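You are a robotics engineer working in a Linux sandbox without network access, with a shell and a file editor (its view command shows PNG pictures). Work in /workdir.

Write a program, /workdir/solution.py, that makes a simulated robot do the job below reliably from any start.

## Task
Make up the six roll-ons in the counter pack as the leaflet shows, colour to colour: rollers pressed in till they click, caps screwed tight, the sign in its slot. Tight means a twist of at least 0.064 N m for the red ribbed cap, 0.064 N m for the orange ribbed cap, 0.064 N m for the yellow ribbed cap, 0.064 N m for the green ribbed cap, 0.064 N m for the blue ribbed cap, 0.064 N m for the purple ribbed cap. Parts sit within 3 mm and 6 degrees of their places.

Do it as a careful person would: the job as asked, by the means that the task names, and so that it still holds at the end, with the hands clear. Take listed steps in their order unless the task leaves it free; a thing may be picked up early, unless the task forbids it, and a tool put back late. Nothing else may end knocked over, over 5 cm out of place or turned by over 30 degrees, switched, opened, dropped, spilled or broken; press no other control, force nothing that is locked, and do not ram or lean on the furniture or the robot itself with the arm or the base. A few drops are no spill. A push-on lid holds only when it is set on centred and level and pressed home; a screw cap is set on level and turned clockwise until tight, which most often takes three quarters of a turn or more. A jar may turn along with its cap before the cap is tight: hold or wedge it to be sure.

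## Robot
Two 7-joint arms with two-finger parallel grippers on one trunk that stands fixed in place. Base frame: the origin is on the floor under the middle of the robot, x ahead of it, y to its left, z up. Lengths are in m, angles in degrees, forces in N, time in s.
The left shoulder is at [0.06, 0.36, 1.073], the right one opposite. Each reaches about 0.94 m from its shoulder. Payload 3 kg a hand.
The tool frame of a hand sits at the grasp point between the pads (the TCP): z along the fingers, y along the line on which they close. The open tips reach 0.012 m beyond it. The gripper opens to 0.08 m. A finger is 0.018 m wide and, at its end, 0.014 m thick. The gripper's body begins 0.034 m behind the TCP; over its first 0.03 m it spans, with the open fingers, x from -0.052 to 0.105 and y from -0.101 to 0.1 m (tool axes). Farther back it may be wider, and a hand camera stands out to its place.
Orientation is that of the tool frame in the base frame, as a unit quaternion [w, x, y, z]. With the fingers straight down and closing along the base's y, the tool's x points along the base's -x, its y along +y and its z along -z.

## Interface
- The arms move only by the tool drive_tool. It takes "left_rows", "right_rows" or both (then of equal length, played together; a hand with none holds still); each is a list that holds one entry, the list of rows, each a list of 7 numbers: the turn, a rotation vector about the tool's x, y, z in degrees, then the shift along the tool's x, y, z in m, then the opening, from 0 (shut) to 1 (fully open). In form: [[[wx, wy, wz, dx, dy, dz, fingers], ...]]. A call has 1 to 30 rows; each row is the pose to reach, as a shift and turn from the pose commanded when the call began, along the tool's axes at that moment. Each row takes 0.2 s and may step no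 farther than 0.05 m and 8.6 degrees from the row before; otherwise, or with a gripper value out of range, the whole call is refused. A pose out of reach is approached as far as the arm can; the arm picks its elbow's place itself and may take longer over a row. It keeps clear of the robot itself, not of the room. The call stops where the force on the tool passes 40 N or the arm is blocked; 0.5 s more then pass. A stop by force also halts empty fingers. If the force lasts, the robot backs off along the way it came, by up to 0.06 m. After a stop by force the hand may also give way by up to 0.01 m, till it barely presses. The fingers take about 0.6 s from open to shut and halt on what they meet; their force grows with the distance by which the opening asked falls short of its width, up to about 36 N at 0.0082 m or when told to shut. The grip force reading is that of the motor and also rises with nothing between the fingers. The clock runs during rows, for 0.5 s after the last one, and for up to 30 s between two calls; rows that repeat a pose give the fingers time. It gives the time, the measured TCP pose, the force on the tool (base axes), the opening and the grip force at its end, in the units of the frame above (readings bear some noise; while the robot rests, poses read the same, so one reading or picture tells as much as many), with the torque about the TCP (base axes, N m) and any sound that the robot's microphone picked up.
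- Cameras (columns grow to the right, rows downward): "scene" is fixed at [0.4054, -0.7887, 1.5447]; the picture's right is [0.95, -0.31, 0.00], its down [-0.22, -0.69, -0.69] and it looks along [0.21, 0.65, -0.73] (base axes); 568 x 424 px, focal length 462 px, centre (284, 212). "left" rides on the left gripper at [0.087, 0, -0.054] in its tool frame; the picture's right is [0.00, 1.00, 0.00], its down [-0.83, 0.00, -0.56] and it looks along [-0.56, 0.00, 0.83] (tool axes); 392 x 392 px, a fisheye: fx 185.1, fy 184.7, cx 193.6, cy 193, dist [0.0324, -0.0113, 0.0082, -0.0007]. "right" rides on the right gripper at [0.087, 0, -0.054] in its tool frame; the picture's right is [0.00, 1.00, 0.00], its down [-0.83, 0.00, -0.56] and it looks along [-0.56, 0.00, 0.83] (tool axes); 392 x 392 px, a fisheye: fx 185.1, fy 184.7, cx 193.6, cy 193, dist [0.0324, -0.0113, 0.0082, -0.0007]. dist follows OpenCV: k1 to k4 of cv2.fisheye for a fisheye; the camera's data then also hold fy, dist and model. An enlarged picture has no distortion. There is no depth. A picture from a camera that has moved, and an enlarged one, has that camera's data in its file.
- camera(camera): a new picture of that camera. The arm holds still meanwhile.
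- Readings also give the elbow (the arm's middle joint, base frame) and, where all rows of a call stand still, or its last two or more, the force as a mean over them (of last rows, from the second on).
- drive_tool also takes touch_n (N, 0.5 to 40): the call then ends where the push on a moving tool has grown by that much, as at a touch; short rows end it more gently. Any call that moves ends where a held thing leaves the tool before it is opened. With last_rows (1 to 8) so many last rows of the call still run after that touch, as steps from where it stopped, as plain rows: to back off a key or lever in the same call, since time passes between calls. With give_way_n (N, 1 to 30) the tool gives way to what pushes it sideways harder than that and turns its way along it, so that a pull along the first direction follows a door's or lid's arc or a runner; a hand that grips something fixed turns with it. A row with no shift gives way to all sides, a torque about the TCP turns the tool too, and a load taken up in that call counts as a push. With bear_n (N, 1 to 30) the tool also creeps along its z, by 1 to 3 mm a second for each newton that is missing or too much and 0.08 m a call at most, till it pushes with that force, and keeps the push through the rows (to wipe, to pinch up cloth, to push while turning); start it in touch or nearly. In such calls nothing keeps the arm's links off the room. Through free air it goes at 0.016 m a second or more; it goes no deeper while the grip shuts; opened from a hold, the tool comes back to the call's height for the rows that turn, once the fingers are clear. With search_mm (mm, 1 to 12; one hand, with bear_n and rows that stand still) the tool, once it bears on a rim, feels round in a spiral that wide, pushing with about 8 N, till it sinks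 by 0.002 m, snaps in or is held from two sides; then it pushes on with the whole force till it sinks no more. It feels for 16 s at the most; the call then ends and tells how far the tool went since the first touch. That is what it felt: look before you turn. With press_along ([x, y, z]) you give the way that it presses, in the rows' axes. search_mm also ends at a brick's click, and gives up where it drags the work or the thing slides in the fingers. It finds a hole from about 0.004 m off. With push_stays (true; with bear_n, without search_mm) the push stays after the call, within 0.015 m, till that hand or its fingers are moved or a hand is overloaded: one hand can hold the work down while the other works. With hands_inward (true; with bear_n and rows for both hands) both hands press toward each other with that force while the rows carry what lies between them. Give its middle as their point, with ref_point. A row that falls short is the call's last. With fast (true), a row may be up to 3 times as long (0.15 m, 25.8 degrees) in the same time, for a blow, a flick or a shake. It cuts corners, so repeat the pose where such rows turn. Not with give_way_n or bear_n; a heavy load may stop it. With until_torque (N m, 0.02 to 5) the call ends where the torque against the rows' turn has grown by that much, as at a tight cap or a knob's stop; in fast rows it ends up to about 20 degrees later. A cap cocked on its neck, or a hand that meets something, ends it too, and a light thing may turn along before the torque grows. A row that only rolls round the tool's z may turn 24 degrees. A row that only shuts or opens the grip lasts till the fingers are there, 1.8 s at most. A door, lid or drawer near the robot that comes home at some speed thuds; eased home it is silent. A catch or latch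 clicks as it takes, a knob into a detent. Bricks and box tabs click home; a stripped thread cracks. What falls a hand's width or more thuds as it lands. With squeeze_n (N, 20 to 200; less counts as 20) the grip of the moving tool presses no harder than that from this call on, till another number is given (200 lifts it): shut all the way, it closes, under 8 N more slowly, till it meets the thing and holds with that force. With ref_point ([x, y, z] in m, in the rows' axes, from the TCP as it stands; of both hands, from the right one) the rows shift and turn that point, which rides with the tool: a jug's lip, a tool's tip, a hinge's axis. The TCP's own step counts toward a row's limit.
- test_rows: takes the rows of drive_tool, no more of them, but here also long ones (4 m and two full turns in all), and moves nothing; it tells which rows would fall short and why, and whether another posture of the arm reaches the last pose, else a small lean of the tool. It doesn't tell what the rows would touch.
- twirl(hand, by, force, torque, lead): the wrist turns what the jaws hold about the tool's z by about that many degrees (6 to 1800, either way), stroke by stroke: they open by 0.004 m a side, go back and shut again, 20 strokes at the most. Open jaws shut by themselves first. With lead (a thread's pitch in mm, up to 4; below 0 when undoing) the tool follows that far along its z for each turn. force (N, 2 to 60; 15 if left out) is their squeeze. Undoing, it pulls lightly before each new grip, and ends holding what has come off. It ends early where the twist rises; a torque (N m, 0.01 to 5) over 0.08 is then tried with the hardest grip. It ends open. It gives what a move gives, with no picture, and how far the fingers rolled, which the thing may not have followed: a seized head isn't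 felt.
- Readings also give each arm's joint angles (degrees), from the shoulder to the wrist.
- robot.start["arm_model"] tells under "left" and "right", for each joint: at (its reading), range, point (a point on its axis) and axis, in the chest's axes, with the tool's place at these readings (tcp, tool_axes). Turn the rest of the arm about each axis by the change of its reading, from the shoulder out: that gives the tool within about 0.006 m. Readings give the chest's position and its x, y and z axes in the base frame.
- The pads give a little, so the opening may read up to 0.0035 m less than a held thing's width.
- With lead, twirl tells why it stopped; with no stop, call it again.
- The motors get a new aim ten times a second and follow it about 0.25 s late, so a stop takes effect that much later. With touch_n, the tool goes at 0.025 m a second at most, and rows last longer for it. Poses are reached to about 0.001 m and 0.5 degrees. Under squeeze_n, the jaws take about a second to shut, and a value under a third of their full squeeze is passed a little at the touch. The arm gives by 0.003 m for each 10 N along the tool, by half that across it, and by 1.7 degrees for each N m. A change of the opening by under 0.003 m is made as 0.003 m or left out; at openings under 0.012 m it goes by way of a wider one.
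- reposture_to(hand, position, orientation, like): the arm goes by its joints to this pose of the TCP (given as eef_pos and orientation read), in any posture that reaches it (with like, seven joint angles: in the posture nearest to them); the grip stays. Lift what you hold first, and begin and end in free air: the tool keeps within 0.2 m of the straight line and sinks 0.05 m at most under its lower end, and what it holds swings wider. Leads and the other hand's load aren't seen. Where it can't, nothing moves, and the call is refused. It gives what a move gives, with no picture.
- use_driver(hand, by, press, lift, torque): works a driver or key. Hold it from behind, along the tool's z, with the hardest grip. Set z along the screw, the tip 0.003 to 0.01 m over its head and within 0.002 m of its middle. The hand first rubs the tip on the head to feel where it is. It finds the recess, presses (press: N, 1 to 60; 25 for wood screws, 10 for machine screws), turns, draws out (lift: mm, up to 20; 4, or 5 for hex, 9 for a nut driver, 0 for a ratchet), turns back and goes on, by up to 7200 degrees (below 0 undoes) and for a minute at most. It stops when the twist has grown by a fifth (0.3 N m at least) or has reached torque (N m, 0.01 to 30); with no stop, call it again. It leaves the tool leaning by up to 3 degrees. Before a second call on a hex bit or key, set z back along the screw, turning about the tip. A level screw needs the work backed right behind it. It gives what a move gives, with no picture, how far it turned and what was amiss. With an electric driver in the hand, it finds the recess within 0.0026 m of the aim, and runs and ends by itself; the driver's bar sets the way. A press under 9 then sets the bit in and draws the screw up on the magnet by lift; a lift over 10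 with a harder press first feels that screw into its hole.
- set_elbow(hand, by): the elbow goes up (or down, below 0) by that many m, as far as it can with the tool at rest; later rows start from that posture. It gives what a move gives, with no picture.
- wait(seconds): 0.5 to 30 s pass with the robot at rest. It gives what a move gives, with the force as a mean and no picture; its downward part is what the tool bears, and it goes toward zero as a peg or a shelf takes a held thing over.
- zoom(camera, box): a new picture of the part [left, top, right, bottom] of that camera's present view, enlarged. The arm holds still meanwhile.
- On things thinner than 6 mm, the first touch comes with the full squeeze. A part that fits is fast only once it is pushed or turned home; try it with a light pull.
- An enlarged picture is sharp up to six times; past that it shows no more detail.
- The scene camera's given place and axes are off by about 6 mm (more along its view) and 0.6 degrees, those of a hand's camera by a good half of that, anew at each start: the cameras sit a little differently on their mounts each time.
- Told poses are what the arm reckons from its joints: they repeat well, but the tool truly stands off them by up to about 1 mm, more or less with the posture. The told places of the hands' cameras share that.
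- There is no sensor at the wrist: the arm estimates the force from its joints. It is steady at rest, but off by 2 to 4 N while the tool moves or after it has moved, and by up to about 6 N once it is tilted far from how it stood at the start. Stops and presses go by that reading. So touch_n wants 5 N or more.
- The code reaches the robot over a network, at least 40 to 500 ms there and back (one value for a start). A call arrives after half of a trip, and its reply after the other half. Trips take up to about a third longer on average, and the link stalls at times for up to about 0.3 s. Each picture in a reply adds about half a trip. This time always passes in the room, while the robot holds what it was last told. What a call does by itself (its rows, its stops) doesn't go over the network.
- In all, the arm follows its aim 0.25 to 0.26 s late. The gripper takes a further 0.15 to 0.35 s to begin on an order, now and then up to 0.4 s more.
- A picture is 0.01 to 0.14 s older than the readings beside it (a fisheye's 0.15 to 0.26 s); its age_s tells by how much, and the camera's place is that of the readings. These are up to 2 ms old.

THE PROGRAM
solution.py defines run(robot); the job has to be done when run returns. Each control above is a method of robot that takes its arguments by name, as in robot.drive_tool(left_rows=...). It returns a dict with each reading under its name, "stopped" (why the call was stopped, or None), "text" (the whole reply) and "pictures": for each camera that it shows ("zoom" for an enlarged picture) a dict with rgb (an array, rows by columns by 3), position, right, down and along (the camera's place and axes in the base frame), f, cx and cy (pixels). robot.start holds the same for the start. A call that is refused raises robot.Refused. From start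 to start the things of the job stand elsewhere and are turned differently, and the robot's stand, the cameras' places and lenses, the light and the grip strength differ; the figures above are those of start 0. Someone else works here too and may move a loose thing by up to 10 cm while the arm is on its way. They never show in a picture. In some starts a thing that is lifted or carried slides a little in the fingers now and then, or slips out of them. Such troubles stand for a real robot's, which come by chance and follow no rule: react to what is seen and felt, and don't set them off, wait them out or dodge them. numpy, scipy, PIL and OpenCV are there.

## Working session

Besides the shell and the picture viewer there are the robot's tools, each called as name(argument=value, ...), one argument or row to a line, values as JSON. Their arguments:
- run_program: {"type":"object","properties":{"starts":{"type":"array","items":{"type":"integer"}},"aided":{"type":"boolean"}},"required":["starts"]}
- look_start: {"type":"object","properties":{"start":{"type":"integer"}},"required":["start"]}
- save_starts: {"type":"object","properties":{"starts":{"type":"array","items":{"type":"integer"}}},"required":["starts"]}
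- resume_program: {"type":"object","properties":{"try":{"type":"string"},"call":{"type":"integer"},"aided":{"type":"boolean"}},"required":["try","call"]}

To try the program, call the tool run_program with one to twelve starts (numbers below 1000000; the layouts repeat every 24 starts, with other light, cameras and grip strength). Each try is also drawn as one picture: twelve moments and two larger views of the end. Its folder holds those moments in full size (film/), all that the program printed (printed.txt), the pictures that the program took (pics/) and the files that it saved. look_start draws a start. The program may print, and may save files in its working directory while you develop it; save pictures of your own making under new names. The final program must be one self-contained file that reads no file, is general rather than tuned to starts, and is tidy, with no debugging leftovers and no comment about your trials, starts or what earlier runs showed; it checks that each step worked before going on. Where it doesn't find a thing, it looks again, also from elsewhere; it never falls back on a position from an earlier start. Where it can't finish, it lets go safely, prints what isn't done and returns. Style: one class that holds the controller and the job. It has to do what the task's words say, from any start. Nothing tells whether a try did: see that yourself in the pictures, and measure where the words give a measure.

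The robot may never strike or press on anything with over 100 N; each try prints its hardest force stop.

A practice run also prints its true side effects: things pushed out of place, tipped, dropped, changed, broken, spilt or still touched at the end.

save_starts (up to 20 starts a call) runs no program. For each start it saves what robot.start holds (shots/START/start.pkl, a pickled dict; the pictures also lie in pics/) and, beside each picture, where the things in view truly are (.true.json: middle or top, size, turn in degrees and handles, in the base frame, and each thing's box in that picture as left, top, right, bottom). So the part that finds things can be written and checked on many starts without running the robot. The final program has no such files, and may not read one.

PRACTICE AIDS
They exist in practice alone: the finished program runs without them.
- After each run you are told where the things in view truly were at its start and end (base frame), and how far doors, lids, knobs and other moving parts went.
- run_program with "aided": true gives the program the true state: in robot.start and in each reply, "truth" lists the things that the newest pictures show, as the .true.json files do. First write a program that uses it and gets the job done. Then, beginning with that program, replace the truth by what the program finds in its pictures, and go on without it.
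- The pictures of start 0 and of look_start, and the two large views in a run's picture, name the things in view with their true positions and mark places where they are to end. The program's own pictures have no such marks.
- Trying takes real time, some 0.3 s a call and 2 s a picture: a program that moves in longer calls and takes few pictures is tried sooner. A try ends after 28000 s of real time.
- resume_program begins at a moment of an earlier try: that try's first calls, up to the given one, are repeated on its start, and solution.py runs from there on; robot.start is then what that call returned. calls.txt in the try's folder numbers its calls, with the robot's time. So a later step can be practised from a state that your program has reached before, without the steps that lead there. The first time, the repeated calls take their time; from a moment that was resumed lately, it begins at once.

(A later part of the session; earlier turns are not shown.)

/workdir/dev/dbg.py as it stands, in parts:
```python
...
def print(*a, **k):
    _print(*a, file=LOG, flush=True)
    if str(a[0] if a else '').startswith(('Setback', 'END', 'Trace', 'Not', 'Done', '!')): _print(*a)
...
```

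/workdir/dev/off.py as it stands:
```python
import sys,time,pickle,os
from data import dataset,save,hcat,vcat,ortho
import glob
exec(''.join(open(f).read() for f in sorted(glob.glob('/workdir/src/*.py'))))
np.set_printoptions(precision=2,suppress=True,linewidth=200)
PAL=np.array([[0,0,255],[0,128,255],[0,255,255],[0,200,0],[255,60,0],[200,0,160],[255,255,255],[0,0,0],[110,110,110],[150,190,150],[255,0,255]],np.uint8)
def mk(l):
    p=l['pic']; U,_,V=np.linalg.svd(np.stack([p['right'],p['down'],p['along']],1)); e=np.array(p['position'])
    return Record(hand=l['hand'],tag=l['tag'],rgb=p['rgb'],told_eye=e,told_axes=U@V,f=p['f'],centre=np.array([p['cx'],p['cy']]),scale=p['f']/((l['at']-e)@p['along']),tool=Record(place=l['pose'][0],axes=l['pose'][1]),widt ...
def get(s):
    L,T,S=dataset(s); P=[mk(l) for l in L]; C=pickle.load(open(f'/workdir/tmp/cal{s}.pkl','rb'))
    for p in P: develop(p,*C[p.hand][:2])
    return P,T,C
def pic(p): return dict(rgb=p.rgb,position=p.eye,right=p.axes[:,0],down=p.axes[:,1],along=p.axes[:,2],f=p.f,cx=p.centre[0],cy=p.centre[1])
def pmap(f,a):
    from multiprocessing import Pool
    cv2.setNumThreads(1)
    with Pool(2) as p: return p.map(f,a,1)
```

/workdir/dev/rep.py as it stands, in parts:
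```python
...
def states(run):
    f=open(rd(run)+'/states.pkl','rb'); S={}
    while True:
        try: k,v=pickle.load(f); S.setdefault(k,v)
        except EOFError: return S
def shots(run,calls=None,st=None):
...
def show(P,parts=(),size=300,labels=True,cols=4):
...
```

View /workdir/runs/052_start71/film.png

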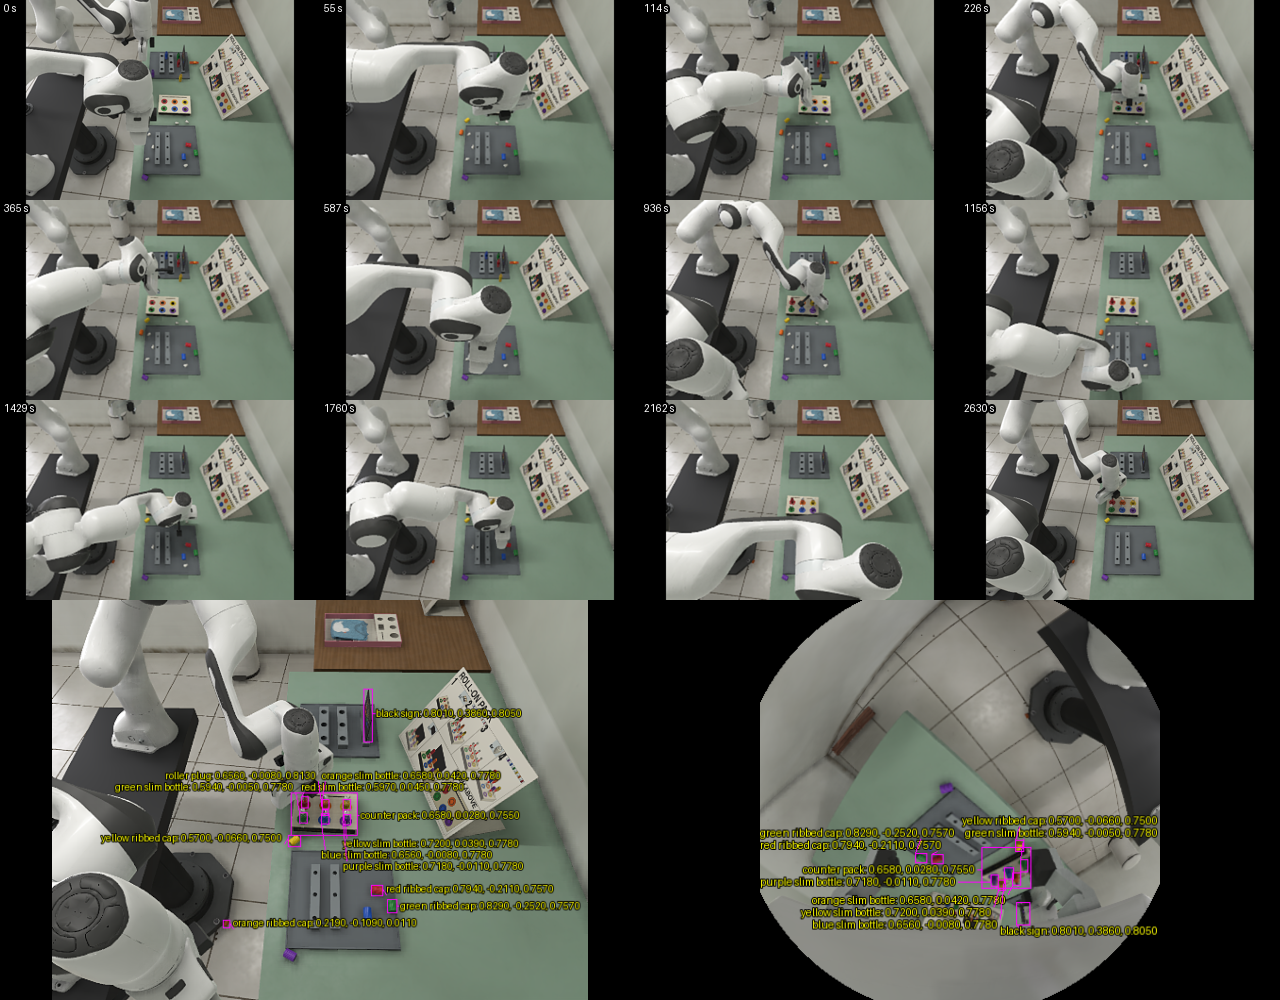

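```bash
cd /workdir; sed -n 24,40p runs/052_start71/log.txt | cut -c1-220; echo ...; sed -n 128,160p runs/052_start71/log.txt | cut -c1-220; cat dev/t64.py
```

```text
*[240 t493 c77 q-22,-1] secure bottle 5
  sight pack err [ 0.5 -0.7] 0.2 moved [-0.2  0.5] 0.2
  touch [248] short 6.0 z 822.0 F[ 1.5  1.3 -0.2]
*[249 t509 c77 q-21,-1] advance bottle
  INSP bottle q0.75 vote 1.00 err [ 0.3 -0.3  0. ] tilt 0 (est 0)
[253 t519 c78 q-26,-1] pick left direct m1.0 bottle4 [683.7 445.3 778. ] yaw37 lean0
  touch [260] short 0.7 z 792.6 F[0.  0.7 0. ]
  grip 19.2 F[-0.1  0.8  0.3]
[262 t536 c78 q-22,-1] set_down left
   [263] stopped in row 1 (left hand): the held thing left the tool; the commanded pose is now the measured one
Setback: the bottle slipped out of the fingers.
*[263 t537 c79 q-22,-1] free_hands
[268 t547 c79 q-1,-1] survey
  survey pack err [0.8 0. ] 0.4 sign True b2:82 b0:79 b1:73 b4:72 b3:69 c4:83 c0:83 c5:82 c3:76 p:75 c1:72 p:67 c2:64 p:59 p:55 p:55 p:53 mount [ 0.8  0.8  1.1  0.2 -0.2 -0.3] [-3.1 -1.3 -4.6  0.1 -0.7  0.1]
*[327 t612 c107 q20,26] advance bottle
  INSP bottle q0.76 vote 1.00 err [ 0.3 -0.4  0. ] tilt 0 (est 0)
[332 t655 c108 q41,20] pick left direct m1.0 bottle4 [683.7 445.4 778. ] yaw37 lean0
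...
*[603 t1229 c131 q17,-1] put_in left 5
  sight pack err [ 0.1 -0.8] -0.5 moved [0.9 1. ] 0.1 HELD plug [ 3.3 -0.8 -0.6] tilt 1 (est 0)
  touch [609] short 14.1 z 830.6 F[-0.2  1.7 -0.4]
   [610] the left tool went since the first touch: [0.0041, 0.002, -0.0065] | stopped in row 2 (left hand): it sank and bears again, or is held from two sides; the commanded pose is now the measured one
  bear [610] 10 search at [722.9  -8.3 823.9] F[ 0.8 -0.1  0.5] op 12.8
  touch [611] short 7.6 z 824.0 F[ 1.3  1.8 -0.1]
*[615 t1260 c131 q-19,-1] secure plug 5
  sight pack err [ 0.3 -1. ] -0.5 moved [-0.2  0.1] 0.1
  touch [622] short 7.5 z 836.5 F[0.4 2.4 1.2]
   [623] heard: snap
  bear [624] 25  at [719.  -10.7 835. ] F[-0.2  2.9  6.9] op 0.0
*[625 t1279 c131 q-19,-1] advance plug
  INSP plug q0.63 vote 1.00 err None no truth
[629 t1292 c137 q12,-1] pick left fetch m-0.7 plugNone [ 586.1 -151.5  753.2] yaw117 lean20
  touch [635] short 0.9 z 761.7 F[-1.3  0.1 -0.4]
  grip 14.1 F[0.4 0.7 0.3]
[637 t1314 c137 q-34,-1] set_down left
   [639] stopped in row 6 (left hand): the held thing left the tool; the commanded pose is now the measured one
Setback: the plug slipped out of the fingers.
*[639 t1318 c138 q-24,-1] free_hands
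   [640] heard: thud, thud, thud
[644 t1329 c138 q-1,-1] survey
  survey pack err [ 0.6 -0.2] -0.5 sign True c0:87 c5:84 c4:80 c3:76 p:74 c2:58 p:56 p:54 p:53 mount [ 0.8  0.8  1.1  0.2 -0.2 -0.3] [-3.1 -1.3 -4.6  0.1 -0.7  0.1]
*[703 t1395 c153 q19,23] advance plug
  INSP plug q0.52 vote 1.00 err [ 0.3  0.6 -0.2] tilt 90 (est 90)
[707 t1425 c159 q19,36] pick right fetch m-1.0 plugNone [739.7 -80.6 747.2] yaw24 lean10
  touch [713] short 0.3 z 755.2 F[0.3 0.1 1.8]
  grip 20.5 F[0.3 0.2 1.7]
[715 t1442 c159 q19,29] set_down right
  touch [719] short 0.6 z 760.6 F[-1.4 -0.2  1.3]
*[723 t1455 c159 q19,8] advance plug
  INSP plug q0.67 vote 1.00 err [ 0.8  0.8 -0.2] tilt 90 (est 90)
[727 t1464 c161 q19,30] pick right hand over m1.0 plugNone [ 742.2 -160.8  753.2] yaw29 lean0
from rep import *
def loadall(p):
    f=open(p,'rb'); out=[]
    while True:
        try: out.append(pickle.load(f))
        except EOFError: return out
d=rd(sys.argv[1]); last=None
for x in loadall(d+'/shots.pkl'):
    if int(sys.argv[3])<=x[0]<=int(sys.argv[4]):
        T=[(t['centre'],t['tilt']) for t in x[4] if sys.argv[2] in t['name']]
        if T and T!=last: print(x[0],T); last=T
```

```bash
cd /workdir; cat src/3_plan.py
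```

```text
def shoulder(hand):
    return SHOULDER * [1, SIDE[hand], 1]


def reach(hand, points):
    """Level distance of points from the shoulder."""
    return np.linalg.norm((points - shoulder(hand))[..., :2], axis=-1)


def wrist(hand, pose):
    fingers = pose.axes[:, 2]
    back = pose.place - WRIST_BEHIND * fingers
    inward = shoulder(hand) - back
    return back + WRIST_ASIDE * unit(inward - (inward @ fingers) * fingers)


def heading(vector):
    return np.degrees(np.arctan2(vector[1], vector[0]))


def wrapped(degrees):
    return (degrees + 180) % 360 - 180


def easy_yaw(hand, pose):
    """The tool's yaw at which the last joint stands in the middle of its range."""
    return heading(pose.place - shoulder(hand)) - 45 * SIDE[hand]


def attitude(hand, pose):
    """The tool's lean (a rotation vector) and its yaw, counted so that the wrist can turn from one to another."""
    (xx, xy, x), (yx, yy, y), (_, _, z) = pose.axes
    lean = np.array([y, -x, 0]) * np.arctan2(np.hypot(x, y), -z) / (np.hypot(x, y) + 1e-12)
    middle = easy_yaw(hand, pose)
    return lean, middle + wrapped(heading([yy - xx, -xy - yx]) - middle)


def ease(hand, pose):
    """How easily the arm takes a pose: 1 with room to spare, below 0 if it cannot."""
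    spare = ARM_LENGTH - np.linalg.norm(wrist(hand, pose) - shoulder(hand))
    if spare < 0:
        return -1
    twist = abs(attitude(hand, pose)[1] - easy_yaw(hand, pose))
    return min(spare / 0.04, (WRIST_RANGE - twist) / 30, 1)


def shifted(pose, shift):
    return Record(place=pose.place + shift, axes=pose.axes)


def at_least(pose, height):
    return shifted(pose, max(height - pose.place[2], 0) * UP)


def box_skin(middle, half, step):
    points = lattice(*[np.linspace(-size, size, 2 + int(2 * size / step)) for size in half])
    return middle + points[(abs(points) > np.array(half) - 1e-6).any(1)]


def seated(pack, kind, hole):
    """A part as it sits in the finished pack."""
    centre = placed(pack, HOLES[hole]) + (SEAT[kind] - PACK_TOP) * UP
    return Record(kind=kind, colour=None if kind == "plug" else hole, centre=centre, axis=UP)


def tray_skin(tray, hand):
    rims = [border(*(TRAY_HALF - inset), 4 * MM) + height * UP
            for inset, height in ((0, TRAY_RIM), (4 * MM, TRAY_RIM), (0, TRAY_FLOOR - 2 * MM))]
    fittings = [box_skin([x, 0, (top + TRAY_FLOOR) / 2], [half_x, half_y, (top - TRAY_FLOOR) / 2], 6 * MM)
                for x, half_x, half_y, top in FITTINGS[hand]]
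    return placed(tray, np.vstack(rims + fittings))


def obstacles(room, *left_out):
    """Points on everything that stands on the table or beside it, but for the things left out."""
    slope = np.array([[np.cos(np.radians(LEAFLET_SLOPE)), 0, np.sin(np.radians(LEAFLET_SLOPE))], [0, 1, 0]])
    sheet = lattice(np.arange(0, 0.33, 0.012), np.linspace(-LEAFLET_HALF, LEAFLET_HALF, 36)) @ slope
    side_table = lattice(np.arange(room.front, 1.05, 0.02), room.sides[1:], np.arange(0.76, 0.91, 0.02))
    things = [(room.leaflet, placed(room.leaflet, sheet)), (room.sides, side_table)]
    things += [(tray, tray_skin(tray, hand)) for hand, tray in room.trays.items()]
    things += [(room.pack, placed(room.pack, box_skin(-PACK_HALF[2] * UP, PACK_HALF, 7 * MM)))]
    things += [(room.pack, skin(seated(room.pack, kind, hole))[::2]) for kind, hole in room.done]
    things += [(part, skin(part)[::2]) for part in room.parts]
    if room.sign:
        things.append((room.sign, placed(room.sign, box_skin(0, SIGN_HALF, 6 * MM))))
    return np.vstack([points for thing, points in things if not any(thing is other for other in left_out)])


def box_distance(points, half):
    beyond = abs(points) - half
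    return np.linalg.norm(np.maximum(beyond, 0), axis=-1) + np.minimum(beyond.max(-1), 0)


def floor_under(room, points):
    on_tray = [(abs(local(tray, points))[..., :2] < TRAY_HALF).all(-1) for tray in room.trays.values()]
    return np.where(np.any(on_tray, 0), TRAY_FLOOR, TABLE)


def headroom(room, pose, width):
    """Height of the hand's lowest corner above the table or tray beneath it."""
    corners = placed(pose, hand_corners(width))
    return (corners[..., 2] - floor_under(room, corners)).min()


def clearance(hand, pose, width, points, hollow=False):
    """Distance of the hand and its wrist from the nearest of the points, up to 3 cm.

    Unless it is hollow, the hand includes the space between its fingers.
    """
    middles, halves, axes = hand_boxes(width)
    near = local(pose, points)
    near = near[(abs(near - [0.025, 0, -0.1]) < [0.115, 0.135, 0.145]).all(1)]
    from_hand = box_distance((near - middles[:, None]) @ axes, halves[:, None]).min(initial=0.03)
    from_gap = np.inf if hollow else box_distance(near + 0.011 * UP, [0.009, width / 2, 0.023]).min(initial=0.03)
    return min(from_hand, from_gap, np.linalg.norm(points - wrist(hand, pose), axis=1).min() - WRIST_RADIUS)


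def in_hand(pose, part):
    """The part in the tool's frame, as the closing fingers centre and align it."""
    axis = part.axis @ pose.axes
    axis = unit(axis * ([0, 1, 0] if abs(axis[1]) > 0.7 else [1, 0, 1]))
    return Record(kind=part.kind, colour=part.colour, centre=local(pose, part.centre) * [1, 0, 1], axis=axis)


def in_room(pose, held):
    return Record(kind=held.kind, colour=held.colour, centre=placed(pose, held.centre), axis=pose.axes @ held.axis)


def load_points(pose, held):
    """Points on what a hand holds."""
    if held is None:
        return np.zeros((0, 3))
    return placed(pose, placed(held, box_skin(0, SIGN_HALF, 0.015)) if held.kind == "sign" else skin(held)[::6])


def upright_pitch(held):
    """The tool's pitch at which a held part stands upright."""
    return np.degrees(np.arctan2(-held.axis[0], -held.axis[2]))


def carrying(held, axes, centre):
    """The tool's pose, with these axes, that brings a held part's middle to a place."""
    return Record(place=centre - axes @ held.centre, axes=axes)


def grasp_aims(part, ways):
    """(way, merit, axes, point between the pads) of the ways to take a part, whatever is around it.

    "direct" holds it from above, ready to go in; "hand over" holds its lower end crosswise
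    for the other hand to take; "fetch" is any hold that will move it to a better place.
    """
    lean, along = np.degrees(np.arccos(np.clip(part.axis[2], -1, 1))), heading(part.axis)
    if "direct" in ways and lean < 40:
        tilt = turn("z", along) @ turn("y", lean) @ turn("z", -along)
        for yaw, pitch in lattice(range(0, 360, 15), (0, -12, 12, -24, 24) if part.kind == "bottle" else [0]):
            for rise in GRIP_ABOVE[part.kind]:
                yield "direct", -abs(pitch) / 15, tilt @ tool_axes(along + yaw, pitch), part.centre + rise * part.axis
    if "hand over" in ways and 40 <= lean < 140:
        for roll in (0, -10, 10):
            point = part.centre - GRIP_BELOW[part.kind] * part.axis
            yield "hand over", -abs(roll) / 15, tool_axes(along, 90 - lean, roll), point
    if "fetch" in ways:
        middle = part.centre + (2 * MM if part.kind == "plug" else 0) * part.axis
        pitches = range(-50, 21, 10) if lean < 150 else (-50, -40, 20)  # What stands on its head is to be laid down.
        for yaw, pitch, roll in lattice(range(0, 360, 15), pitches, (0, -12, 12)):
            axes = tool_axes(along + yaw, pitch, roll)
            skew = np.degrees(np.arcsin(min(abs(axes[:, 1] @ part.axis), 1)))
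            merit = -abs(pitch) / 30 - abs(roll) / 15 - min(skew, 105 - skew) / 15
            if part.kind == "bottle" and skew < 70:
                for offset in (0, -16, 16) + (-22, -28, 27) * int(skew < 20):
                    yield "fetch", merit - skew / 15 - (offset / 20) ** 2, axes, middle + offset * MM * part.axis
            else:
                for aside in (0, -5, 5):
                    yield "fetch", merit - abs(aside) / 8, axes, middle + aside * MM * unit(axes[:, 0] * (1 - UP))


def discredit(point, axes, failures):
    """How much speaks against a grasp, given the poses of those that failed."""
    return sum(0.7 + 2.5 * np.exp(-(np.linalg.norm(pose.axes - axes) / 0.7) ** 2)
               for pose in failures if np.linalg.norm(pose.place - point) < 0.025)


def grasps(hand, part, room, ways):
    """The grasps of a part that the hand can make in these ways, best first."""
    if reach(hand, part.centre) > 0.91:
        return []
    points, own = obstacles(room, part), skin(part)[::2]
    points = points[np.linalg.norm(points - part.centre, axis=1) < 0.35]
    aims = [(way, merit - discredit(point, axes, room.failures), ease(hand, Record(place=point, axes=axes)), axes, point)
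            for way, merit, axes, point in grasp_aims(part, ways)]
    found = []
    for way, merit, comfort, axes, point in sorted(aims, key=lambda aim: -aim[1] - aim[2]):
        if comfort < 0.1 or (len(found) > 5 and merit + comfort < found[5].merit):
            continue
        span = 2 * abs((own - point) @ axes[:, 1]).max()
        for gap, rise in np.array([(6, 0), (3.5, 0), (3.5, 2.5), (3.5, 4.5)]) * MM:
            pose, width = Record(place=point, axes=axes), min(span + 2 * gap, FULL_OPENING)
            raised = max(2 * MM - headroom(room, pose, width), 0) + rise
            pose = shifted(pose, raised * UP)
            if local(pose, point)[2] > 9.6 * MM or clearance(hand, pose, width, own, hollow=True) < MM:
                continue
            room_left = min(clearance(hand, pose, width, points), 6 * MM)
            if room_left > 1.5 * MM:
                penalty = (6 * MM - room_left) / (1.5 * MM) + (gap < 6 * MM) / 2 + rise / (5 * MM)
                found.append(Record(hand=hand, way=way, part=part, pose=pose, width=width,
                                    held=in_hand(pose, part), merit=merit + comfort - penalty))
                found.sort(key=lambda grasp: -grasp.merit)
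            if room_left == 6 * MM or room_left < -4 * MM:
                break
    return found


def settings(hand, held, centre, pitch, room, points, width):
    """The poses, best first, from which the hand can set a held part at a place with this pitch."""
    found = []
    for yaw in range(0, 360, 10):
        pose = carrying(held, tool_axes(yaw, pitch), centre)
        merit = ease(hand, pose)
        if merit > 0.2 and headroom(room, pose, width) > MM:
            room_left = clearance(hand, pose, width, points)
            if room_left > 2 * MM:
                found.append((merit + min(room_left, 0.012) / 0.006, pose))
    return [pose for _, pose in sorted(found, key=lambda entry: -entry[0])]


def setting(hand, held, hole, room):
    """The hand's pose with a held part seated in a hole of the pack, or None if it cannot be."""
    goal, width = seated(room.pack, held.kind, hole), 2 * SHAPES[held.kind].radius + 8 * MM
    points = obstacles(Record(**{**vars(room), "done": [entry for entry in room.done if entry[1] != hole]}))
    return next(iter(settings(hand, held, goal.centre, upright_pitch(held), room, points, width)), None)


def taken_over(part):
    """How a part sits in the hand that took it from the other."""
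    centre = GRIP_ABOVE[part.kind][0] * UP
    return Record(kind=part.kind, colour=part.colour, centre=centre, axis=-UP)


def best_grasp(part, hole, room, fetch=True):
    """The best way to get a part into a hole or, failing that, to a better place."""
    options = []
    for hand in SIDE:
        found = grasps(hand, part, room, ["direct"])[:12]
        if setting(OTHER[hand], taken_over(part), hole, room):
            options += grasps(hand, part, room, ["hand over"])[:1]
        options += [next((grasp for grasp in found if setting(hand, grasp.held, hole, room)), None)]
    options = [grasp for grasp in options if grasp]
    if fetch and all(grasp.merit < -1.5 for grasp in options):
        options += [grasp for hand in SIDE for grasp in grasps(hand, part, room, ["fetch"])[:1]]
    return max(options, key=lambda grasp: grasp.merit - 2 * (grasp.way == "fetch"), default=None)


def sign_setting(held, pack, along, across, depth, slant):
    """The hand's pose with the sign's leading corner so deep in the slot.

    The sign is slanted in its plane about the point where its leading side passes the slot's mouth;
    along counts toward that end of the slot.
    """
    tilt = turn("y", held.end * slant)
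    pivot = SLOT + [held.end * (SIGN_HALF[0] + along), across, 0]
    middle = pivot + tilt @ [-held.end * SIGN_HALF[0], 0, SIGN_HALF[2] - depth]
    axes = pack.axes @ tilt @ held.axes.T
    return Record(place=placed(pack, middle) - axes @ held.place, axes=axes)


def straightened(sign):
    """The sign stood upright about its foot, where its holder has play to both sides."""
    return Record(place=sign.place + (SIGN_HALF[2] - 0.007) * (UP - sign.axes[:, 2]),
                  axes=turn("z", heading(sign.axes[:, 0])))


def sign_grasp(room):
    """The left hand's best hold on the top of the sign, near one end, from which it also reaches the slot."""
    options, points = [], obstacles(room, room.sign)
    for yaw, end, facing in lattice((0, 180), (1, -1), (1, -1)):
        pose, home = (Record(place=placed(sign, np.array([0.03 * end, 0, SIGN_HALF[2] - 0.014])),
                             axes=sign.axes @ tool_axes(yaw)) for sign in (room.sign, straightened(room.sign)))
        held = Record(kind="sign", colour=None, place=local(pose, room.sign.place), end=end * facing,
                      axes=pose.axes.T @ room.sign.axes @ np.diag([facing, facing, 1]), pose=pose, home=home)
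        stations = [pose] + [sign_setting(held, room.pack, 0, 0, 0, slant) for slant in (0, SIGN_SLANT)]
        merit = min(ease("left", station) for station in stations)
        if merit > 0.15 and clearance("left", pose, 0.016, points) > 4 * MM:
            options.append((merit + facing, held))
    return max(options, key=lambda option: option[0], default=(0, None))[1]


def resting_pitches(held):
    """The tool's pitches at which a held part, once let go, stands upright or comes to lie."""
    if abs(held.axis[1]) > 0.5:
        return [0]
    pitches = []
    for offset, tolerance in ((0, 0), (90, 35), (-90, 35)):
        wanted = wrapped(upright_pitch(held) + offset)
        pitch = np.clip(wanted, -50, 28)
        if abs(pitch - wanted) <= tolerance:
            pitches.append(pitch)
    return sorted(pitches, key=abs) or [0]


def resting_places(hand, held, hole, start, room):
    """Poses, likeliest first, from which a held part can be left in the open, ready to be taken for its hole."""
    points, pitches, width = obstacles(room), resting_pitches(held), 2 * abs(skin(held)[:, 1]).max() + 0.012
    stands = (tool_axes(0, pitches[0]) @ held.axis)[2] > 0.9
    takers = [side if stands else OTHER[side] for side in SIDE if setting(side, taken_over(held), hole, room)]
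    spots = lattice(np.arange(room.front + 0.05, 0.8, 0.02), np.arange(-0.5, 0.55, 0.02), [TABLE])
    spots[:, 2] = floor_under(room, spots)
    space = KDTree(points[:, :2]).query(spots[:, :2])[0] - SHAPES[held.kind].half
    away = np.maximum(reach(hand, spots), np.min([reach(side, spots) for side in takers or [hand]], 0))
    cost = (np.linalg.norm(spots - start, axis=1) + 10 * np.maximum(0.035 - space, 0) + 9 * (space < 0.004)
            + 12 * np.maximum(away - 0.75, 0) + 8 * np.maximum(room.front + 0.07 - spots[:, 0], 0))
    for _ in range(16):
        spot = spots[cost.argmin()]
        cost[np.linalg.norm(spots - spot, axis=1) < 0.035] += 0.3
        for pitch in pitches:
            down = -tool_axes(0, pitch)[2]
            height = max((skin(held) @ down).max(), (hand_corners(width) @ down).max() + 1.5 * MM) - held.centre @ down
            yield from settings(hand, held, spot + height * UP, pitch, room, points, width)[::2]


def is_free(pose, half, shift, points):
    """Whether a level thing can slide by a shift without closing in on any of the points."""
    points = local(pose, points[points[:, 2] < PACK_TOP])[:, :2]
    needed = np.minimum(box_distance(points, half) - MM, 0.012)
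    steps = (shift @ pose.axes)[:2] * np.linspace(0, 1, 15)[1:, None, None]
    return (box_distance(points - steps, half) > needed).all()


def crowding(room, holes):
    """By how much something tall stands within the sweep of a hand that turns a cap over one of these holes."""
    points = obstacles(room)
    tall = points[(points[:, 2] > 0.845) & (points[:, 2] < 0.95), :2]
    return np.maximum(HAND_SWEEP - KDTree(tall).query(holes[..., :2])[0], 0).max(-1)


def pack_shift(room):
    """The short, free slide after which the left hand reaches all of the pack, and the right hand most of it."""
    shifts = lattice(np.arange(-24, 7), np.arange(-20, 21), [0]) / 100
    spots = placed(room.pack, np.vstack([HOLES, SLOT])) + shifts[:, None]
    far = {hand: np.maximum(reach(hand, spots) - EASY_REACH, 0) for hand in SIDE}
    cost = (np.linalg.norm(shifts, axis=1) + 30 * far["left"].max(1) + 3 * far["right"][:, :6].max(1)
            + 20 * crowding(room, spots[:, :6]))
    corners = placed(room.pack, lattice((-1, 1), (-1, 1), [0]) * PACK_HALF)
    cost[corners[:, 0].min() + shifts[:, 0] < room.front + 0.005] += 9
    points = obstacles(room, room.pack)
    return next(shift for shift in shifts[np.argsort(cost)] if is_free(room.pack, PACK_HALF[:2], shift, points))


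def riders(room, side):
    """What stands on a tray."""
    things = [(part, part.centre) for part in room.parts] + ([(room.sign, room.sign.place)] if room.sign else [])
    return [thing for thing, place in things if (abs(local(room.trays[side], place))[:2] < TRAY_HALF).all()]


def after_slide(room, side, shift):
    """The room as it will be once a tray has slid, and its parts in their old order."""
    moved = riders(room, side)
    parts = [Record(**{**vars(part), "centre": part.centre + shift * any(part is other for other in moved)})
             for part in room.parts]
    sign = shifted(room.sign, shift) if side == "left" and room.sign else room.sign
    trays = {**room.trays, side: shifted(room.trays[side], shift)}
    return Record(**{**vars(room), "parts": parts, "sign": sign, "trays": trays})


def tray_shifts(room, side):
    """Slides of a tray that a hand can make: toward the robot, to either side, and away."""
    tray, holes = room.trays[side], placed(room.pack, HOLES)
    points = obstacles(room, tray, *riders(room, side))

    def is_feasible(shift):
        return (tray.place[0] + shift[0] > room.front + 0.07 and is_free(tray, TRAY_HALF, shift, points)
                and crowding(after_slide(room, side, shift), holes) <= crowding(room, holes)
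                and tray_hold(room, side, shift) is not None)

    for choices in (lattice((-0.09, -0.07, -0.05), (0, 0.03, -0.03)), [(0, 0.04)], [(0, -0.04)], [(0.04, 0)]):
        yield from islice(filter(is_feasible, (tray.axes @ [x, y, 0] for x, y in choices)), 1)


def best_hold(holds, shift, points, fixed):
    """Of (cost, pose, width) the best in which a hand can take hold of a thing and follow it through a slide."""
    options = [(min(ease(hand, pose), ease(hand, shifted(pose, shift))), cost, hand, pose, width)
               for hand in SIDE for cost, pose, width in holds]
    for comfort, _, hand, pose, width in sorted(options, key=lambda option: option[1] - option[0]):
        if comfort > 0.2 and clearance(hand, pose, width, points, hollow=True) > 3.5 * MM and all(
                clearance(hand, shifted(pose, share * shift), width, fixed) > 4 * MM for share in (0.5, 1)):
            return Record(hand=hand, pose=pose, width=width)


def tray_hold(room, side, shift):
    """A grip across one of a tray's racks."""
    tray, holds = room.trays[side], []
    for x, half_x, half_y, top in FITTINGS[side][:2]:
        for y, yaw, pitch in lattice(np.linspace(-1, 1, 15) * (half_y - 0.012), (90, -90), (0, -15)):
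            place = placed(tray, np.array([x, y, max(top - 0.002, TRAY_FLOOR + 0.015) - pitch * 1e-4]))
            pose = Record(place=place, axes=tray.axes @ tool_axes(yaw, pitch))
            holds.append((8 * abs(y) - pitch / 15, pose, 2 * half_x + 0.012))
    return best_hold(holds, shift, obstacles(room), obstacles(room, tray, *riders(room, side)))


def pack_hold(room, shift):
    """A grip on a bottle in the pack or, while that is empty, both open fingertips just above its top."""
    spots = [(0, -0.011, 90), (0, 0.037, 90), (-0.031, -0.005, 0), (0.031, -0.005, 0),
             (-0.04, -0.011, 90), (0.04, -0.011, 90), (-0.084, 0, 0), (0.084, 0, 0)]
    height, width = 0.019, PRESS_WIDTH
    if room.done:
        spots = [(*HOLES[hole, :2], yaw) for kind, hole in room.done if kind == "bottle" for yaw in range(0, 180, 30)]
        height, width = 0.031, 0.033
    holds = [(5 * np.hypot(x, y) + abs(pitch) / 15,
              Record(place=placed(room.pack, np.array([x, y, height])),
                     axes=room.pack.axes @ tool_axes(yaw + way, pitch)), width)
             for x, y, yaw in spots for way, pitch in lattice((0, 180), (0, -15, 15, -30))]
    return best_hold(holds, shift, obstacles(room), obstacles(room, room.pack))


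def unhidden(eye, points, parts):
    """Which points no part hides from the eye."""
    rays = points[:, None] + np.arange(0, 0.1, 0.004)[:, None] * unit(eye - points)[:, None]
    return np.all([part_distance(part, rays).min(1) > 1.5 * MM for part in parts] + [np.ones(len(points))], 0)


def camera_pose(eye, point):
    """The tool's pose at which its camera looks from the eye straight at a point."""
    ray = unit(point - eye)
    axes = tool_axes(heading(ray), np.degrees(np.arccos(-ray[2])) - CAMERA_TILT)
    return Record(place=eye - axes @ CAMERA_PLACE, axes=axes)


def viewpoints(hand, point, distances, tilts, points):
    """Poses in free air from which the hand's camera looks at a point."""
    for yaw, tilt in lattice(range(0, 360, 20), tilts):
        for distance in distances:
            back = turn("z", yaw) @ turn("y", -tilt) @ UP
            pose = camera_pose(point + distance * back, point)
            if ease(hand, pose) > 0.25 and pose.place[2] > 0.85 and clearance(hand, pose, 0.08, points) > 0.02:
                yield Record(pose=pose, eye=point + distance * back, back=back, yaw=yaw, tilt=tilt)
                break


def spread_out(views, count):
    """So many of the views, as unlike in yaw and tilt as they can be."""
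    marks = np.array([np.r_[unit(view.back[:2]), view.tilt / 45] for view in views])
    chosen = [0]
    for _ in range(count - 1):
        chosen.append(np.linalg.norm(marks[:, None] - marks[chosen], axis=-1).min(1).argmax())
    return [views[index] for index in chosen]


def view_pair(hand, part, room, grasp):
    """Two clear views of a part from well apart; one shows an end of it, the last is near the grasp."""
    views = list(viewpoints(hand, part.centre, (0.24, 0.3), (15, 30, 45), obstacles(room)))
    others = [other for other in room.parts if 0 < np.linalg.norm(other.centre - part.centre) < 0.12]
    others += [seated(room.pack, *entry) for entry in room.done if entry[0] == "bottle"]
    marks = skin(part)[::10]
    for view in views:
        clear = unhidden(view.eye, marks, others)
        if room.sign:
            clear &= ~behind_sign(view.eye, marks, room.sign)
        to_top = marks + (view.eye - marks) * np.maximum(PACK_TOP - marks[:, 2:], 0) / (view.eye[2] - marks[:, 2:])
        clear &= box_distance(local(room.pack, to_top)[:, :2], PACK_HALF[:2]) > 2 * MM
        view.merit = 6 * clear.mean() - abs(attitude(hand, view.pose)[1] - attitude(hand, grasp)[1]) / 600
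        view.end_on = min(abs(view.back @ part.axis), 0.6) * (part.kind == "cap")

    def merit(pair):
        first, last = pair
        apart = min(np.linalg.norm(first.back - last.back), 0.8)
        return first.merit + 1.5 * last.merit + 3 * apart + 3 * max(first.end_on, last.end_on)

    return [view.pose for view in max(permutations(views, 2), key=merit, default=[])]


def meeting(room):
    """The poses of both hands for a hand-over, each leaning 45 degrees, low and away from the pack and the edge."""
    points = obstacles(room)
    spots = lattice(np.arange(room.front + 0.08, 0.8, 0.02), np.arange(-0.24, 0.25, 0.02), np.arange(0.82, 0.95, 0.02))
    off_pack = box_distance(local(room.pack, spots)[:, :2], PACK_HALF[:2])
    cost = (spots[:, 2] + 2 * np.maximum(0.04 - off_pack, 0) + 0.3 * np.maximum(0.1 - off_pack, 0)
            + 0.4 * np.maximum(room.front + 0.18 - spots[:, 0], 0) + 0.05 * abs(spots[:, 1]))
    for spot in spots[np.argsort(cost)]:
        poses = {hand: Record(place=spot, axes=tool_axes(-90 * side, 45)) for hand, side in SIDE.items()}
        sweep = [(hand, shifted(pose, [0, SIDE[hand] * back, 0])) for hand, pose in poses.items()
                 for back in (0, 0.03, 0.06, 0.09)]
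        if all(ease(hand, pose) > 0.3 and clearance(hand, pose, 0.04, points) > 0.02 for hand, pose in sweep):
            return poses


def route(hand, start, goal, step):
    """The poses on the straight way to a goal, the wrist turning the way that its range allows."""
    (lean, yaw), (last_lean, last_yaw) = attitude(hand, start), attitude(hand, goal)
    degrees = abs(last_yaw - yaw) + 1.1 * np.degrees(np.linalg.norm(last_lean - lean))
    count = int(max(np.linalg.norm(goal.place - start.place) / step, degrees / 8.2)) + 1
    return [Record(place=start.place + share * (goal.place - start.place),
                   axes=Rotation.from_rotvec(lean + share * (last_lean - lean)).as_matrix()
                   @ tool_axes(yaw + share * (last_yaw - yaw)))
            for share in np.arange(1, count + 1) / count]
```

```bash
cd /workdir; sed -n 630,643p runs/052_start71/calls.txt | cut -c1-260; cat dev/rep.py; cat dev/dbg.py | head -220
```

```text
630 1302.0 s drive_tool
631 1304.2 s drive_tool
632 1306.3 s drive_tool
633 1308.5 s drive_tool
634 1308.7 s zoom
635 1311.6 s drive_tool
636 1312.9 s drive_tool
637 1314.1 s drive_tool
638 1316.6 s drive_tool
639 1318.4 s drive_tool
640 1320.2 s drive_tool
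641 1321.9 s drive_tool
642 1325.1 s drive_tool
643 1327.6 s reposture_to
"""offline replay helpers: state(run,call), shots(run,ids)"""
from off import *
import json
def rd(run): return (glob.glob(f'/workdir/runs/{run}') or glob.glob(f'/workdir/runs/{run}*'))[0]
def states(run):
    f=open(rd(run)+'/states.pkl','rb'); S={}
    while True:
        try: k,v=pickle.load(f); S.setdefault(k,v)
        except EOFError: return S
def shots(run,calls=None,st=None):
    f=open(rd(run)+'/shots.pkl','rb'); L=[]; files=sorted(glob.glob(rd(run)+'/pics/*zoom.png'),key=lambda f:int(f.split('/')[-1].split('_')[0]))
    while True:
        try: L.append(pickle.load(f))
        except EOFError: break
    out=[]
    for (n,d,m,w,T),fn in zip(L,files[-len(L):]):
        if calls is None or n in calls:
            p=Record(**d); p.rgb=cv2.imread(fn)[:,:,::-1].copy(); p.n=n; p.truth=T
            develop(p,*((m,w) if st is None else (st['mount'][p.hand],st['white'][p.hand]))); out.append(p)
    return out
def show(P,parts=(),size=300,labels=True,cols=4):
    ims=[]
    for p in P:
        a=p.rgb[:,:,::-1].copy()
        for q in parts:
            for u in project(p,outline(q,p.eye) if hasattr(q,'kind') else q)[0]: cv2.circle(a,tuple(map(int,u)),1,(255,0,255),-1)
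        cv2.putText(a,str(p.n),(2,14),0,.5,(255,255,0)); ims.append(a)
        if labels: ims.append(PAL[p.labels])
    from sheet import sheet; sheet(ims,cols=min(cols,len(ims)),size=size)


# ---- debugging harness (aided runs only) ----
import pickle, time, base64, traceback
np.set_printoptions(precision=1, suppress=True, linewidth=200)
_print = print; LOG = open('log.txt', 'w')
def print(*a, **k):
    _print(*a, file=LOG, flush=True)
    if str(a[0] if a else '').startswith(('Setback', 'END', 'Trace', 'Not', 'Done', '!')): _print(*a)
MAX_SETBACKS = 5
class Spy:
    def __init__(s, robot): s.r, s.n, s.truth, s.start, s.Refused, s.t = robot, N0, robot.start.get('truth') or [], dict(robot.start), robot.Refused, 0; s.last = {}
    def __getattr__(s, name):
        def f(**k):
            r = getattr(s.r, name)(**k); s.n += 1; s.t = r.get('t', s.t); s.last = r
            if r.get('truth') is not None: s.truth = r['truth']
            extra = [l for l in r['text'].split('\n') if not any(l.startswith(w) for w in ('left_', 'right_', 'chest', 't:')) and 'stops so far' not in l and 'joints allow' not in l] if name != 'zoom' else []
            if extra and (VERB or 'touch_n' not in k): print(f'   [{s.n}]', ' | '.join(extra)[:260])
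            return r
        return f
def brief(a):
    if isinstance(a, Record):
        if hasattr(a, 'way'): return f'{a.hand} {a.way} m{a.merit:.1f} {a.part.kind}{a.part.colour} {a.part.centre*1e3} yaw{attitude(a.hand,a.pose)[1]-easy_yaw(a.hand,a.pose):.0f} lean{np.degrees(np.linalg.norm(attitude(a.hand,a.pose)[0])):.0f}'
        return ''
    if isinstance(a, np.ndarray): return str(a * 1e3)
    return str(a) if isinstance(a, (str, int, float)) else ''
class Dbg(Job):
    def err(s, p):
        T = [t for t in s.robot.truth if p.kind in t['name'] and (p.colour is None or COLOURS[p.colour] in t['name'])]
        if not T: return None, 'no truth'
        t = min(T, key=lambda t: np.linalg.norm(p.centre - t['centre'])); e = (np.array(t['centre']) - p.centre) * 1e3
        if p.kind == 'plug' and np.linalg.norm(e) > 15: return None, 'no truth'
        return e, f"tilt {t['tilt']} (est {np.degrees(np.arccos(np.clip(p.axis[2], -1, 1))):.0f})"
    def pack_err(s):
        T = [t for t in s.robot.truth if 'pack' in t['name']]
        return f"pack err {(T[0]['centre'] - s.room.pack.place)[:2] * 1e3} {wrapped(T[0]['yaw'] - s.room.pack.yaw):.1f}" if T else ''
    def look(s, hand, point, half):
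        p = super().look(hand, point, half)
        open('shots.pkl', 'ab').write(pickle.dumps((s.robot.n, {k: v for k, v in vars(p).items() if k not in ('rgb', 'labels', 'gaps')}, s.mount[hand], s.white[hand], s.robot.truth))); return p
    def survey(s):
        super().survey(); r = s.room
        print('  survey', s.pack_err(), 'sign', r.sign is not None, ' '.join(f'{p.kind[0]}{p.colour if p.colour is not None else ""}:{p.quality*100:.0f}' for p in r.parts), 'mount', s.mount['left'] * 1e3, s.mount['right'] * 1e3)
    def sight_pack(s, hand, above):
        old = s.room.pack
        try: return super().sight_pack(hand, above)
        finally:
            o = f'  sight {s.pack_err()} moved {(s.room.pack.place - old.place)[:2] * 1e3} {s.room.pack.yaw-old.yaw:.1f}'
            if s.held[hand] and s.held[hand].kind != 'sign':
                e, t = s.err(in_room(s.pose(hand), s.held[hand])); o += f' HELD {s.held[hand].kind} {None if e is None else e @ s.pose(hand).axes} {t}'
                if e is not None and np.linalg.norm(e) > 4: o = '!' + o
            if s.held[hand] and s.held[hand].kind == 'sign':
                T = [t for t in s.robot.truth if 'sign' in t['name']]
                if T: o += f" HELD sign {(T[0]['centre'] - placed(s.pose(hand), s.held[hand].place)) @ s.pose(hand).axes * 1e3} tilt {T[0]['tilt']}"
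            print(o)
    def inspect(s, g):
        p = super().inspect(g); print(f'  INSP {p.kind} q{p.quality:.2f} vote {p.vote:.2f} err', *s.err(p)); return p
    def rocking(s, hand):
        r = super().rocking(hand)
        if len(r) < 8: print('  rocking', len(r) // 4)
        return r
    def touch(s, hand, goal, *a):
        import inspect as I
        if I.stack()[1].function == 'withdraw': print('! came along', s.robot.n, s.opening(hand))
        d = super().touch(hand, goal, *a); print(f'  touch [{s.robot.n}] short {d*1e3:.1f} z {s.pose(hand).place[2]*1e3:.1f} F{np.array(s.readings[hand+"_force"])}'); return d
    def bear(s, hand, force, still, poses=(), **o):
        r = super().bear(hand, force, still, poses, **o); print(f'  bear [{s.robot.n}] {force} {"search" if "search_mm" in o else ""} at {s.pose(hand).place*1e3} F{np.array(s.readings[hand+"_force"])} op {s.opening(hand)*1e3:.1f}'); return r
    def close_on(s, hand, held, a, b):
        super().close_on(hand, held, a, b); print(f'  grip {s.opening(hand)*1e3:.1f} F{np.array(s.readings[hand+"_force"])}')
    def rise(s, hand, height):
        import inspect as I
        if I.stack()[1].function == 'wipe': print('  wiped F', np.array(s.readings[hand+'_force']), s.pose(hand).place*1e3)
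        super().rise(hand, height)
    def clings(s, hand, held, gap):
        r = super().clings(hand, held, gap); e = s.err(in_room(s.pose(hand), held))[0]; y = None if e is None else round((e @ s.pose(hand).axes)[1], 1)
        print(('!' if not r and (y and abs(y) > .8 * gap / MM) else '') + f'  clings [{s.robot.n}] {r} true y {y}'); return r
    def free_hands(s):
        s.setbacks = getattr(s, 'setbacks', -1) + 1
        if 'left the tool' in str(getattr(s.robot, 'last', {}).get('stopped')) or s.sign_in: s.setbacks -= 1
        if s.setbacks > MAX_SETBACKS: raise Exception('too many setbacks')
        super().free_hands()
    def advance(s, kind):
        s.idle = getattr(s, 'idle', 0) + 1 if getattr(s, 'ndone', -1) == len(s.done) else 0; s.ndone = len(s.done)
        if s.idle > 6: raise Exception('no progress')
        super().advance(kind)
    def checkpoint(s):
        st = {k: v for k, v in vars(s).items() if k not in ('robot', 'lens', 'readings')}
        st['lens'] = {h: {**{k: s.lens[h][k] for k in ('f', 'cx', 'cy')}, 'rgb': [0] * 392} for h in SIDE}
        st['readings'] = {k: v for k, v in s.readings.items() if k not in ('pictures', 'truth')}
        open('states.pkl', 'ab').write(pickle.dumps((s.robot.n, st)))
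def logged(name, save):
    inner = getattr(Dbg, name)
    def f(s, *a, **k):
        if save: s.checkpoint()
        print(f'{"*" if save else ""}[{s.robot.n} t{s.robot.t:.0f} c{time.process_time():.0f} q{s.readings["left_joint angles"][2]:.0f},{s.readings["right_joint angles"][2]:.0f}] {name}', *map(brief, a))
        try: return inner(s, *a, **k)
        except RuntimeError: s.checkpoint(); raise
    setattr(Dbg, name, f)
for name in ('pick', 'hand_over', 'put_in', 'set_down', 'slide_tray', 'make_room', 'advance', 'secure', 'drag', 'wipe', 'take_sign', 'slot_sign', 'survey', 'seek_pack', 'free_hands'):
    if hasattr(Dbg, name): logged(name, name in ('advance', 'secure', 'take_sign', 'slot_sign', 'put_in', 'hand_over', 'free_hands', 'slide_tray'))
def run(robot):
    spy = Spy(robot)
    if STATE:
        job = Dbg.__new__(Dbg); vars(job).update(pickle.loads(base64.b64decode(STATE))); job.robot = spy
    else: job = Dbg(spy)
    try: main(job)
    except Exception as e: print('Trace', e if type(e) is Exception else traceback.format_exc()[-420:])
    print('END', spy.n, 'calls t', spy.t, 'cpu %.0f' % time.process_time(), 'done', len(job.done), 'fast', len(job.fast), 'sign', job.sign_in)
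```

```bash
cd /workdir; export OMP_NUM_THREADS=1 OPENBLAS_NUM_THREADS=1; cat > dev/t70.py <<'E'
from rep import *
np.set_printoptions(precision=3,suppress=True)
S=states('052_start71')
for k in (625,639):
    st=S[k]; r=st['room']; print(k,'front',r.front,'pack',r.pack.place,'trays',{h:(t.place,round(t.yaw,1)) for h,t in r.trays.items()})
    print([(p.kind,p.colour,p.centre.round(3).tolist(),p.axis.round(2).tolist()) for p in r.parts if p.centre[0]<.62])
    print(st['readings']['left_eef_pos'],st['aim']['left'].axes[:,2], st['failures'])
P=shots('052_start71',range(625,636)); show(P,labels=False,size=400)
E
cd dev; python3 t70.py; python3 t64.py 052_start71 "orange ribbed" 0 800 | tail -4;  python3 t64.py 052_start71 "roller" 620 720 | tail -6
```

```text
625 front 0.512 pack [0.658 0.029 0.77 ] trays {'left': (array([0.702, 0.386, 0.   ]), np.float64(-0.0)), 'right': (array([ 0.7  , -0.224,  0.   ]), np.float64(-0.0))}
[('cap', 5, [0.575, -0.371, 0.75], [-0.89, 0.45, 0.0]), ('cap', 1, [0.542, -0.141, 0.75], [0.1, 0.99, 0.0]), ('cap', 2, [0.569, -0.066, 0.75], [-0.71, -0.7, 0.0]), ('plug', None, [0.609, -0.222, 0.753], [-0.15, -0.99, 0.0]), ('plug', None, [0.584, -0.153, 0.753], [0.73, 0.68, 0.0])]
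[0.7181, -0.0101, 0.8604] [ 0.004  0.006 -1.   ] []
639 front 0.512 pack [0.658 0.029 0.77 ] trays {'left': (array([0.702, 0.386, 0.   ]), np.float64(-0.0)), 'right': (array([ 0.7  , -0.224,  0.   ]), np.float64(-0.0))}
[('cap', 5, [0.575, -0.371, 0.75], [-0.89, 0.45, 0.0]), ('cap', 1, [0.542, -0.141, 0.75], [0.1, 0.99, 0.0]), ('cap', 2, [0.569, -0.066, 0.75], [-0.71, -0.7, 0.0]), ('plug', None, [0.609, -0.222, 0.753], [-0.15, -0.99, 0.0])]
[0.5859, -0.0863, 0.8449] [ 0.188  0.065 -0.98 ] []
6 [([0.542, -0.141, 0.75], 90)]
646 [([0.219, -0.109, 0.011], 90)]
627 [([0.74, -0.08, 0.747], 90), ([0.798, -0.07, 0.747], 90), ([0.609, -0.223, 0.753], 90), ([0.718, -0.011, 0.813], 0)]
```

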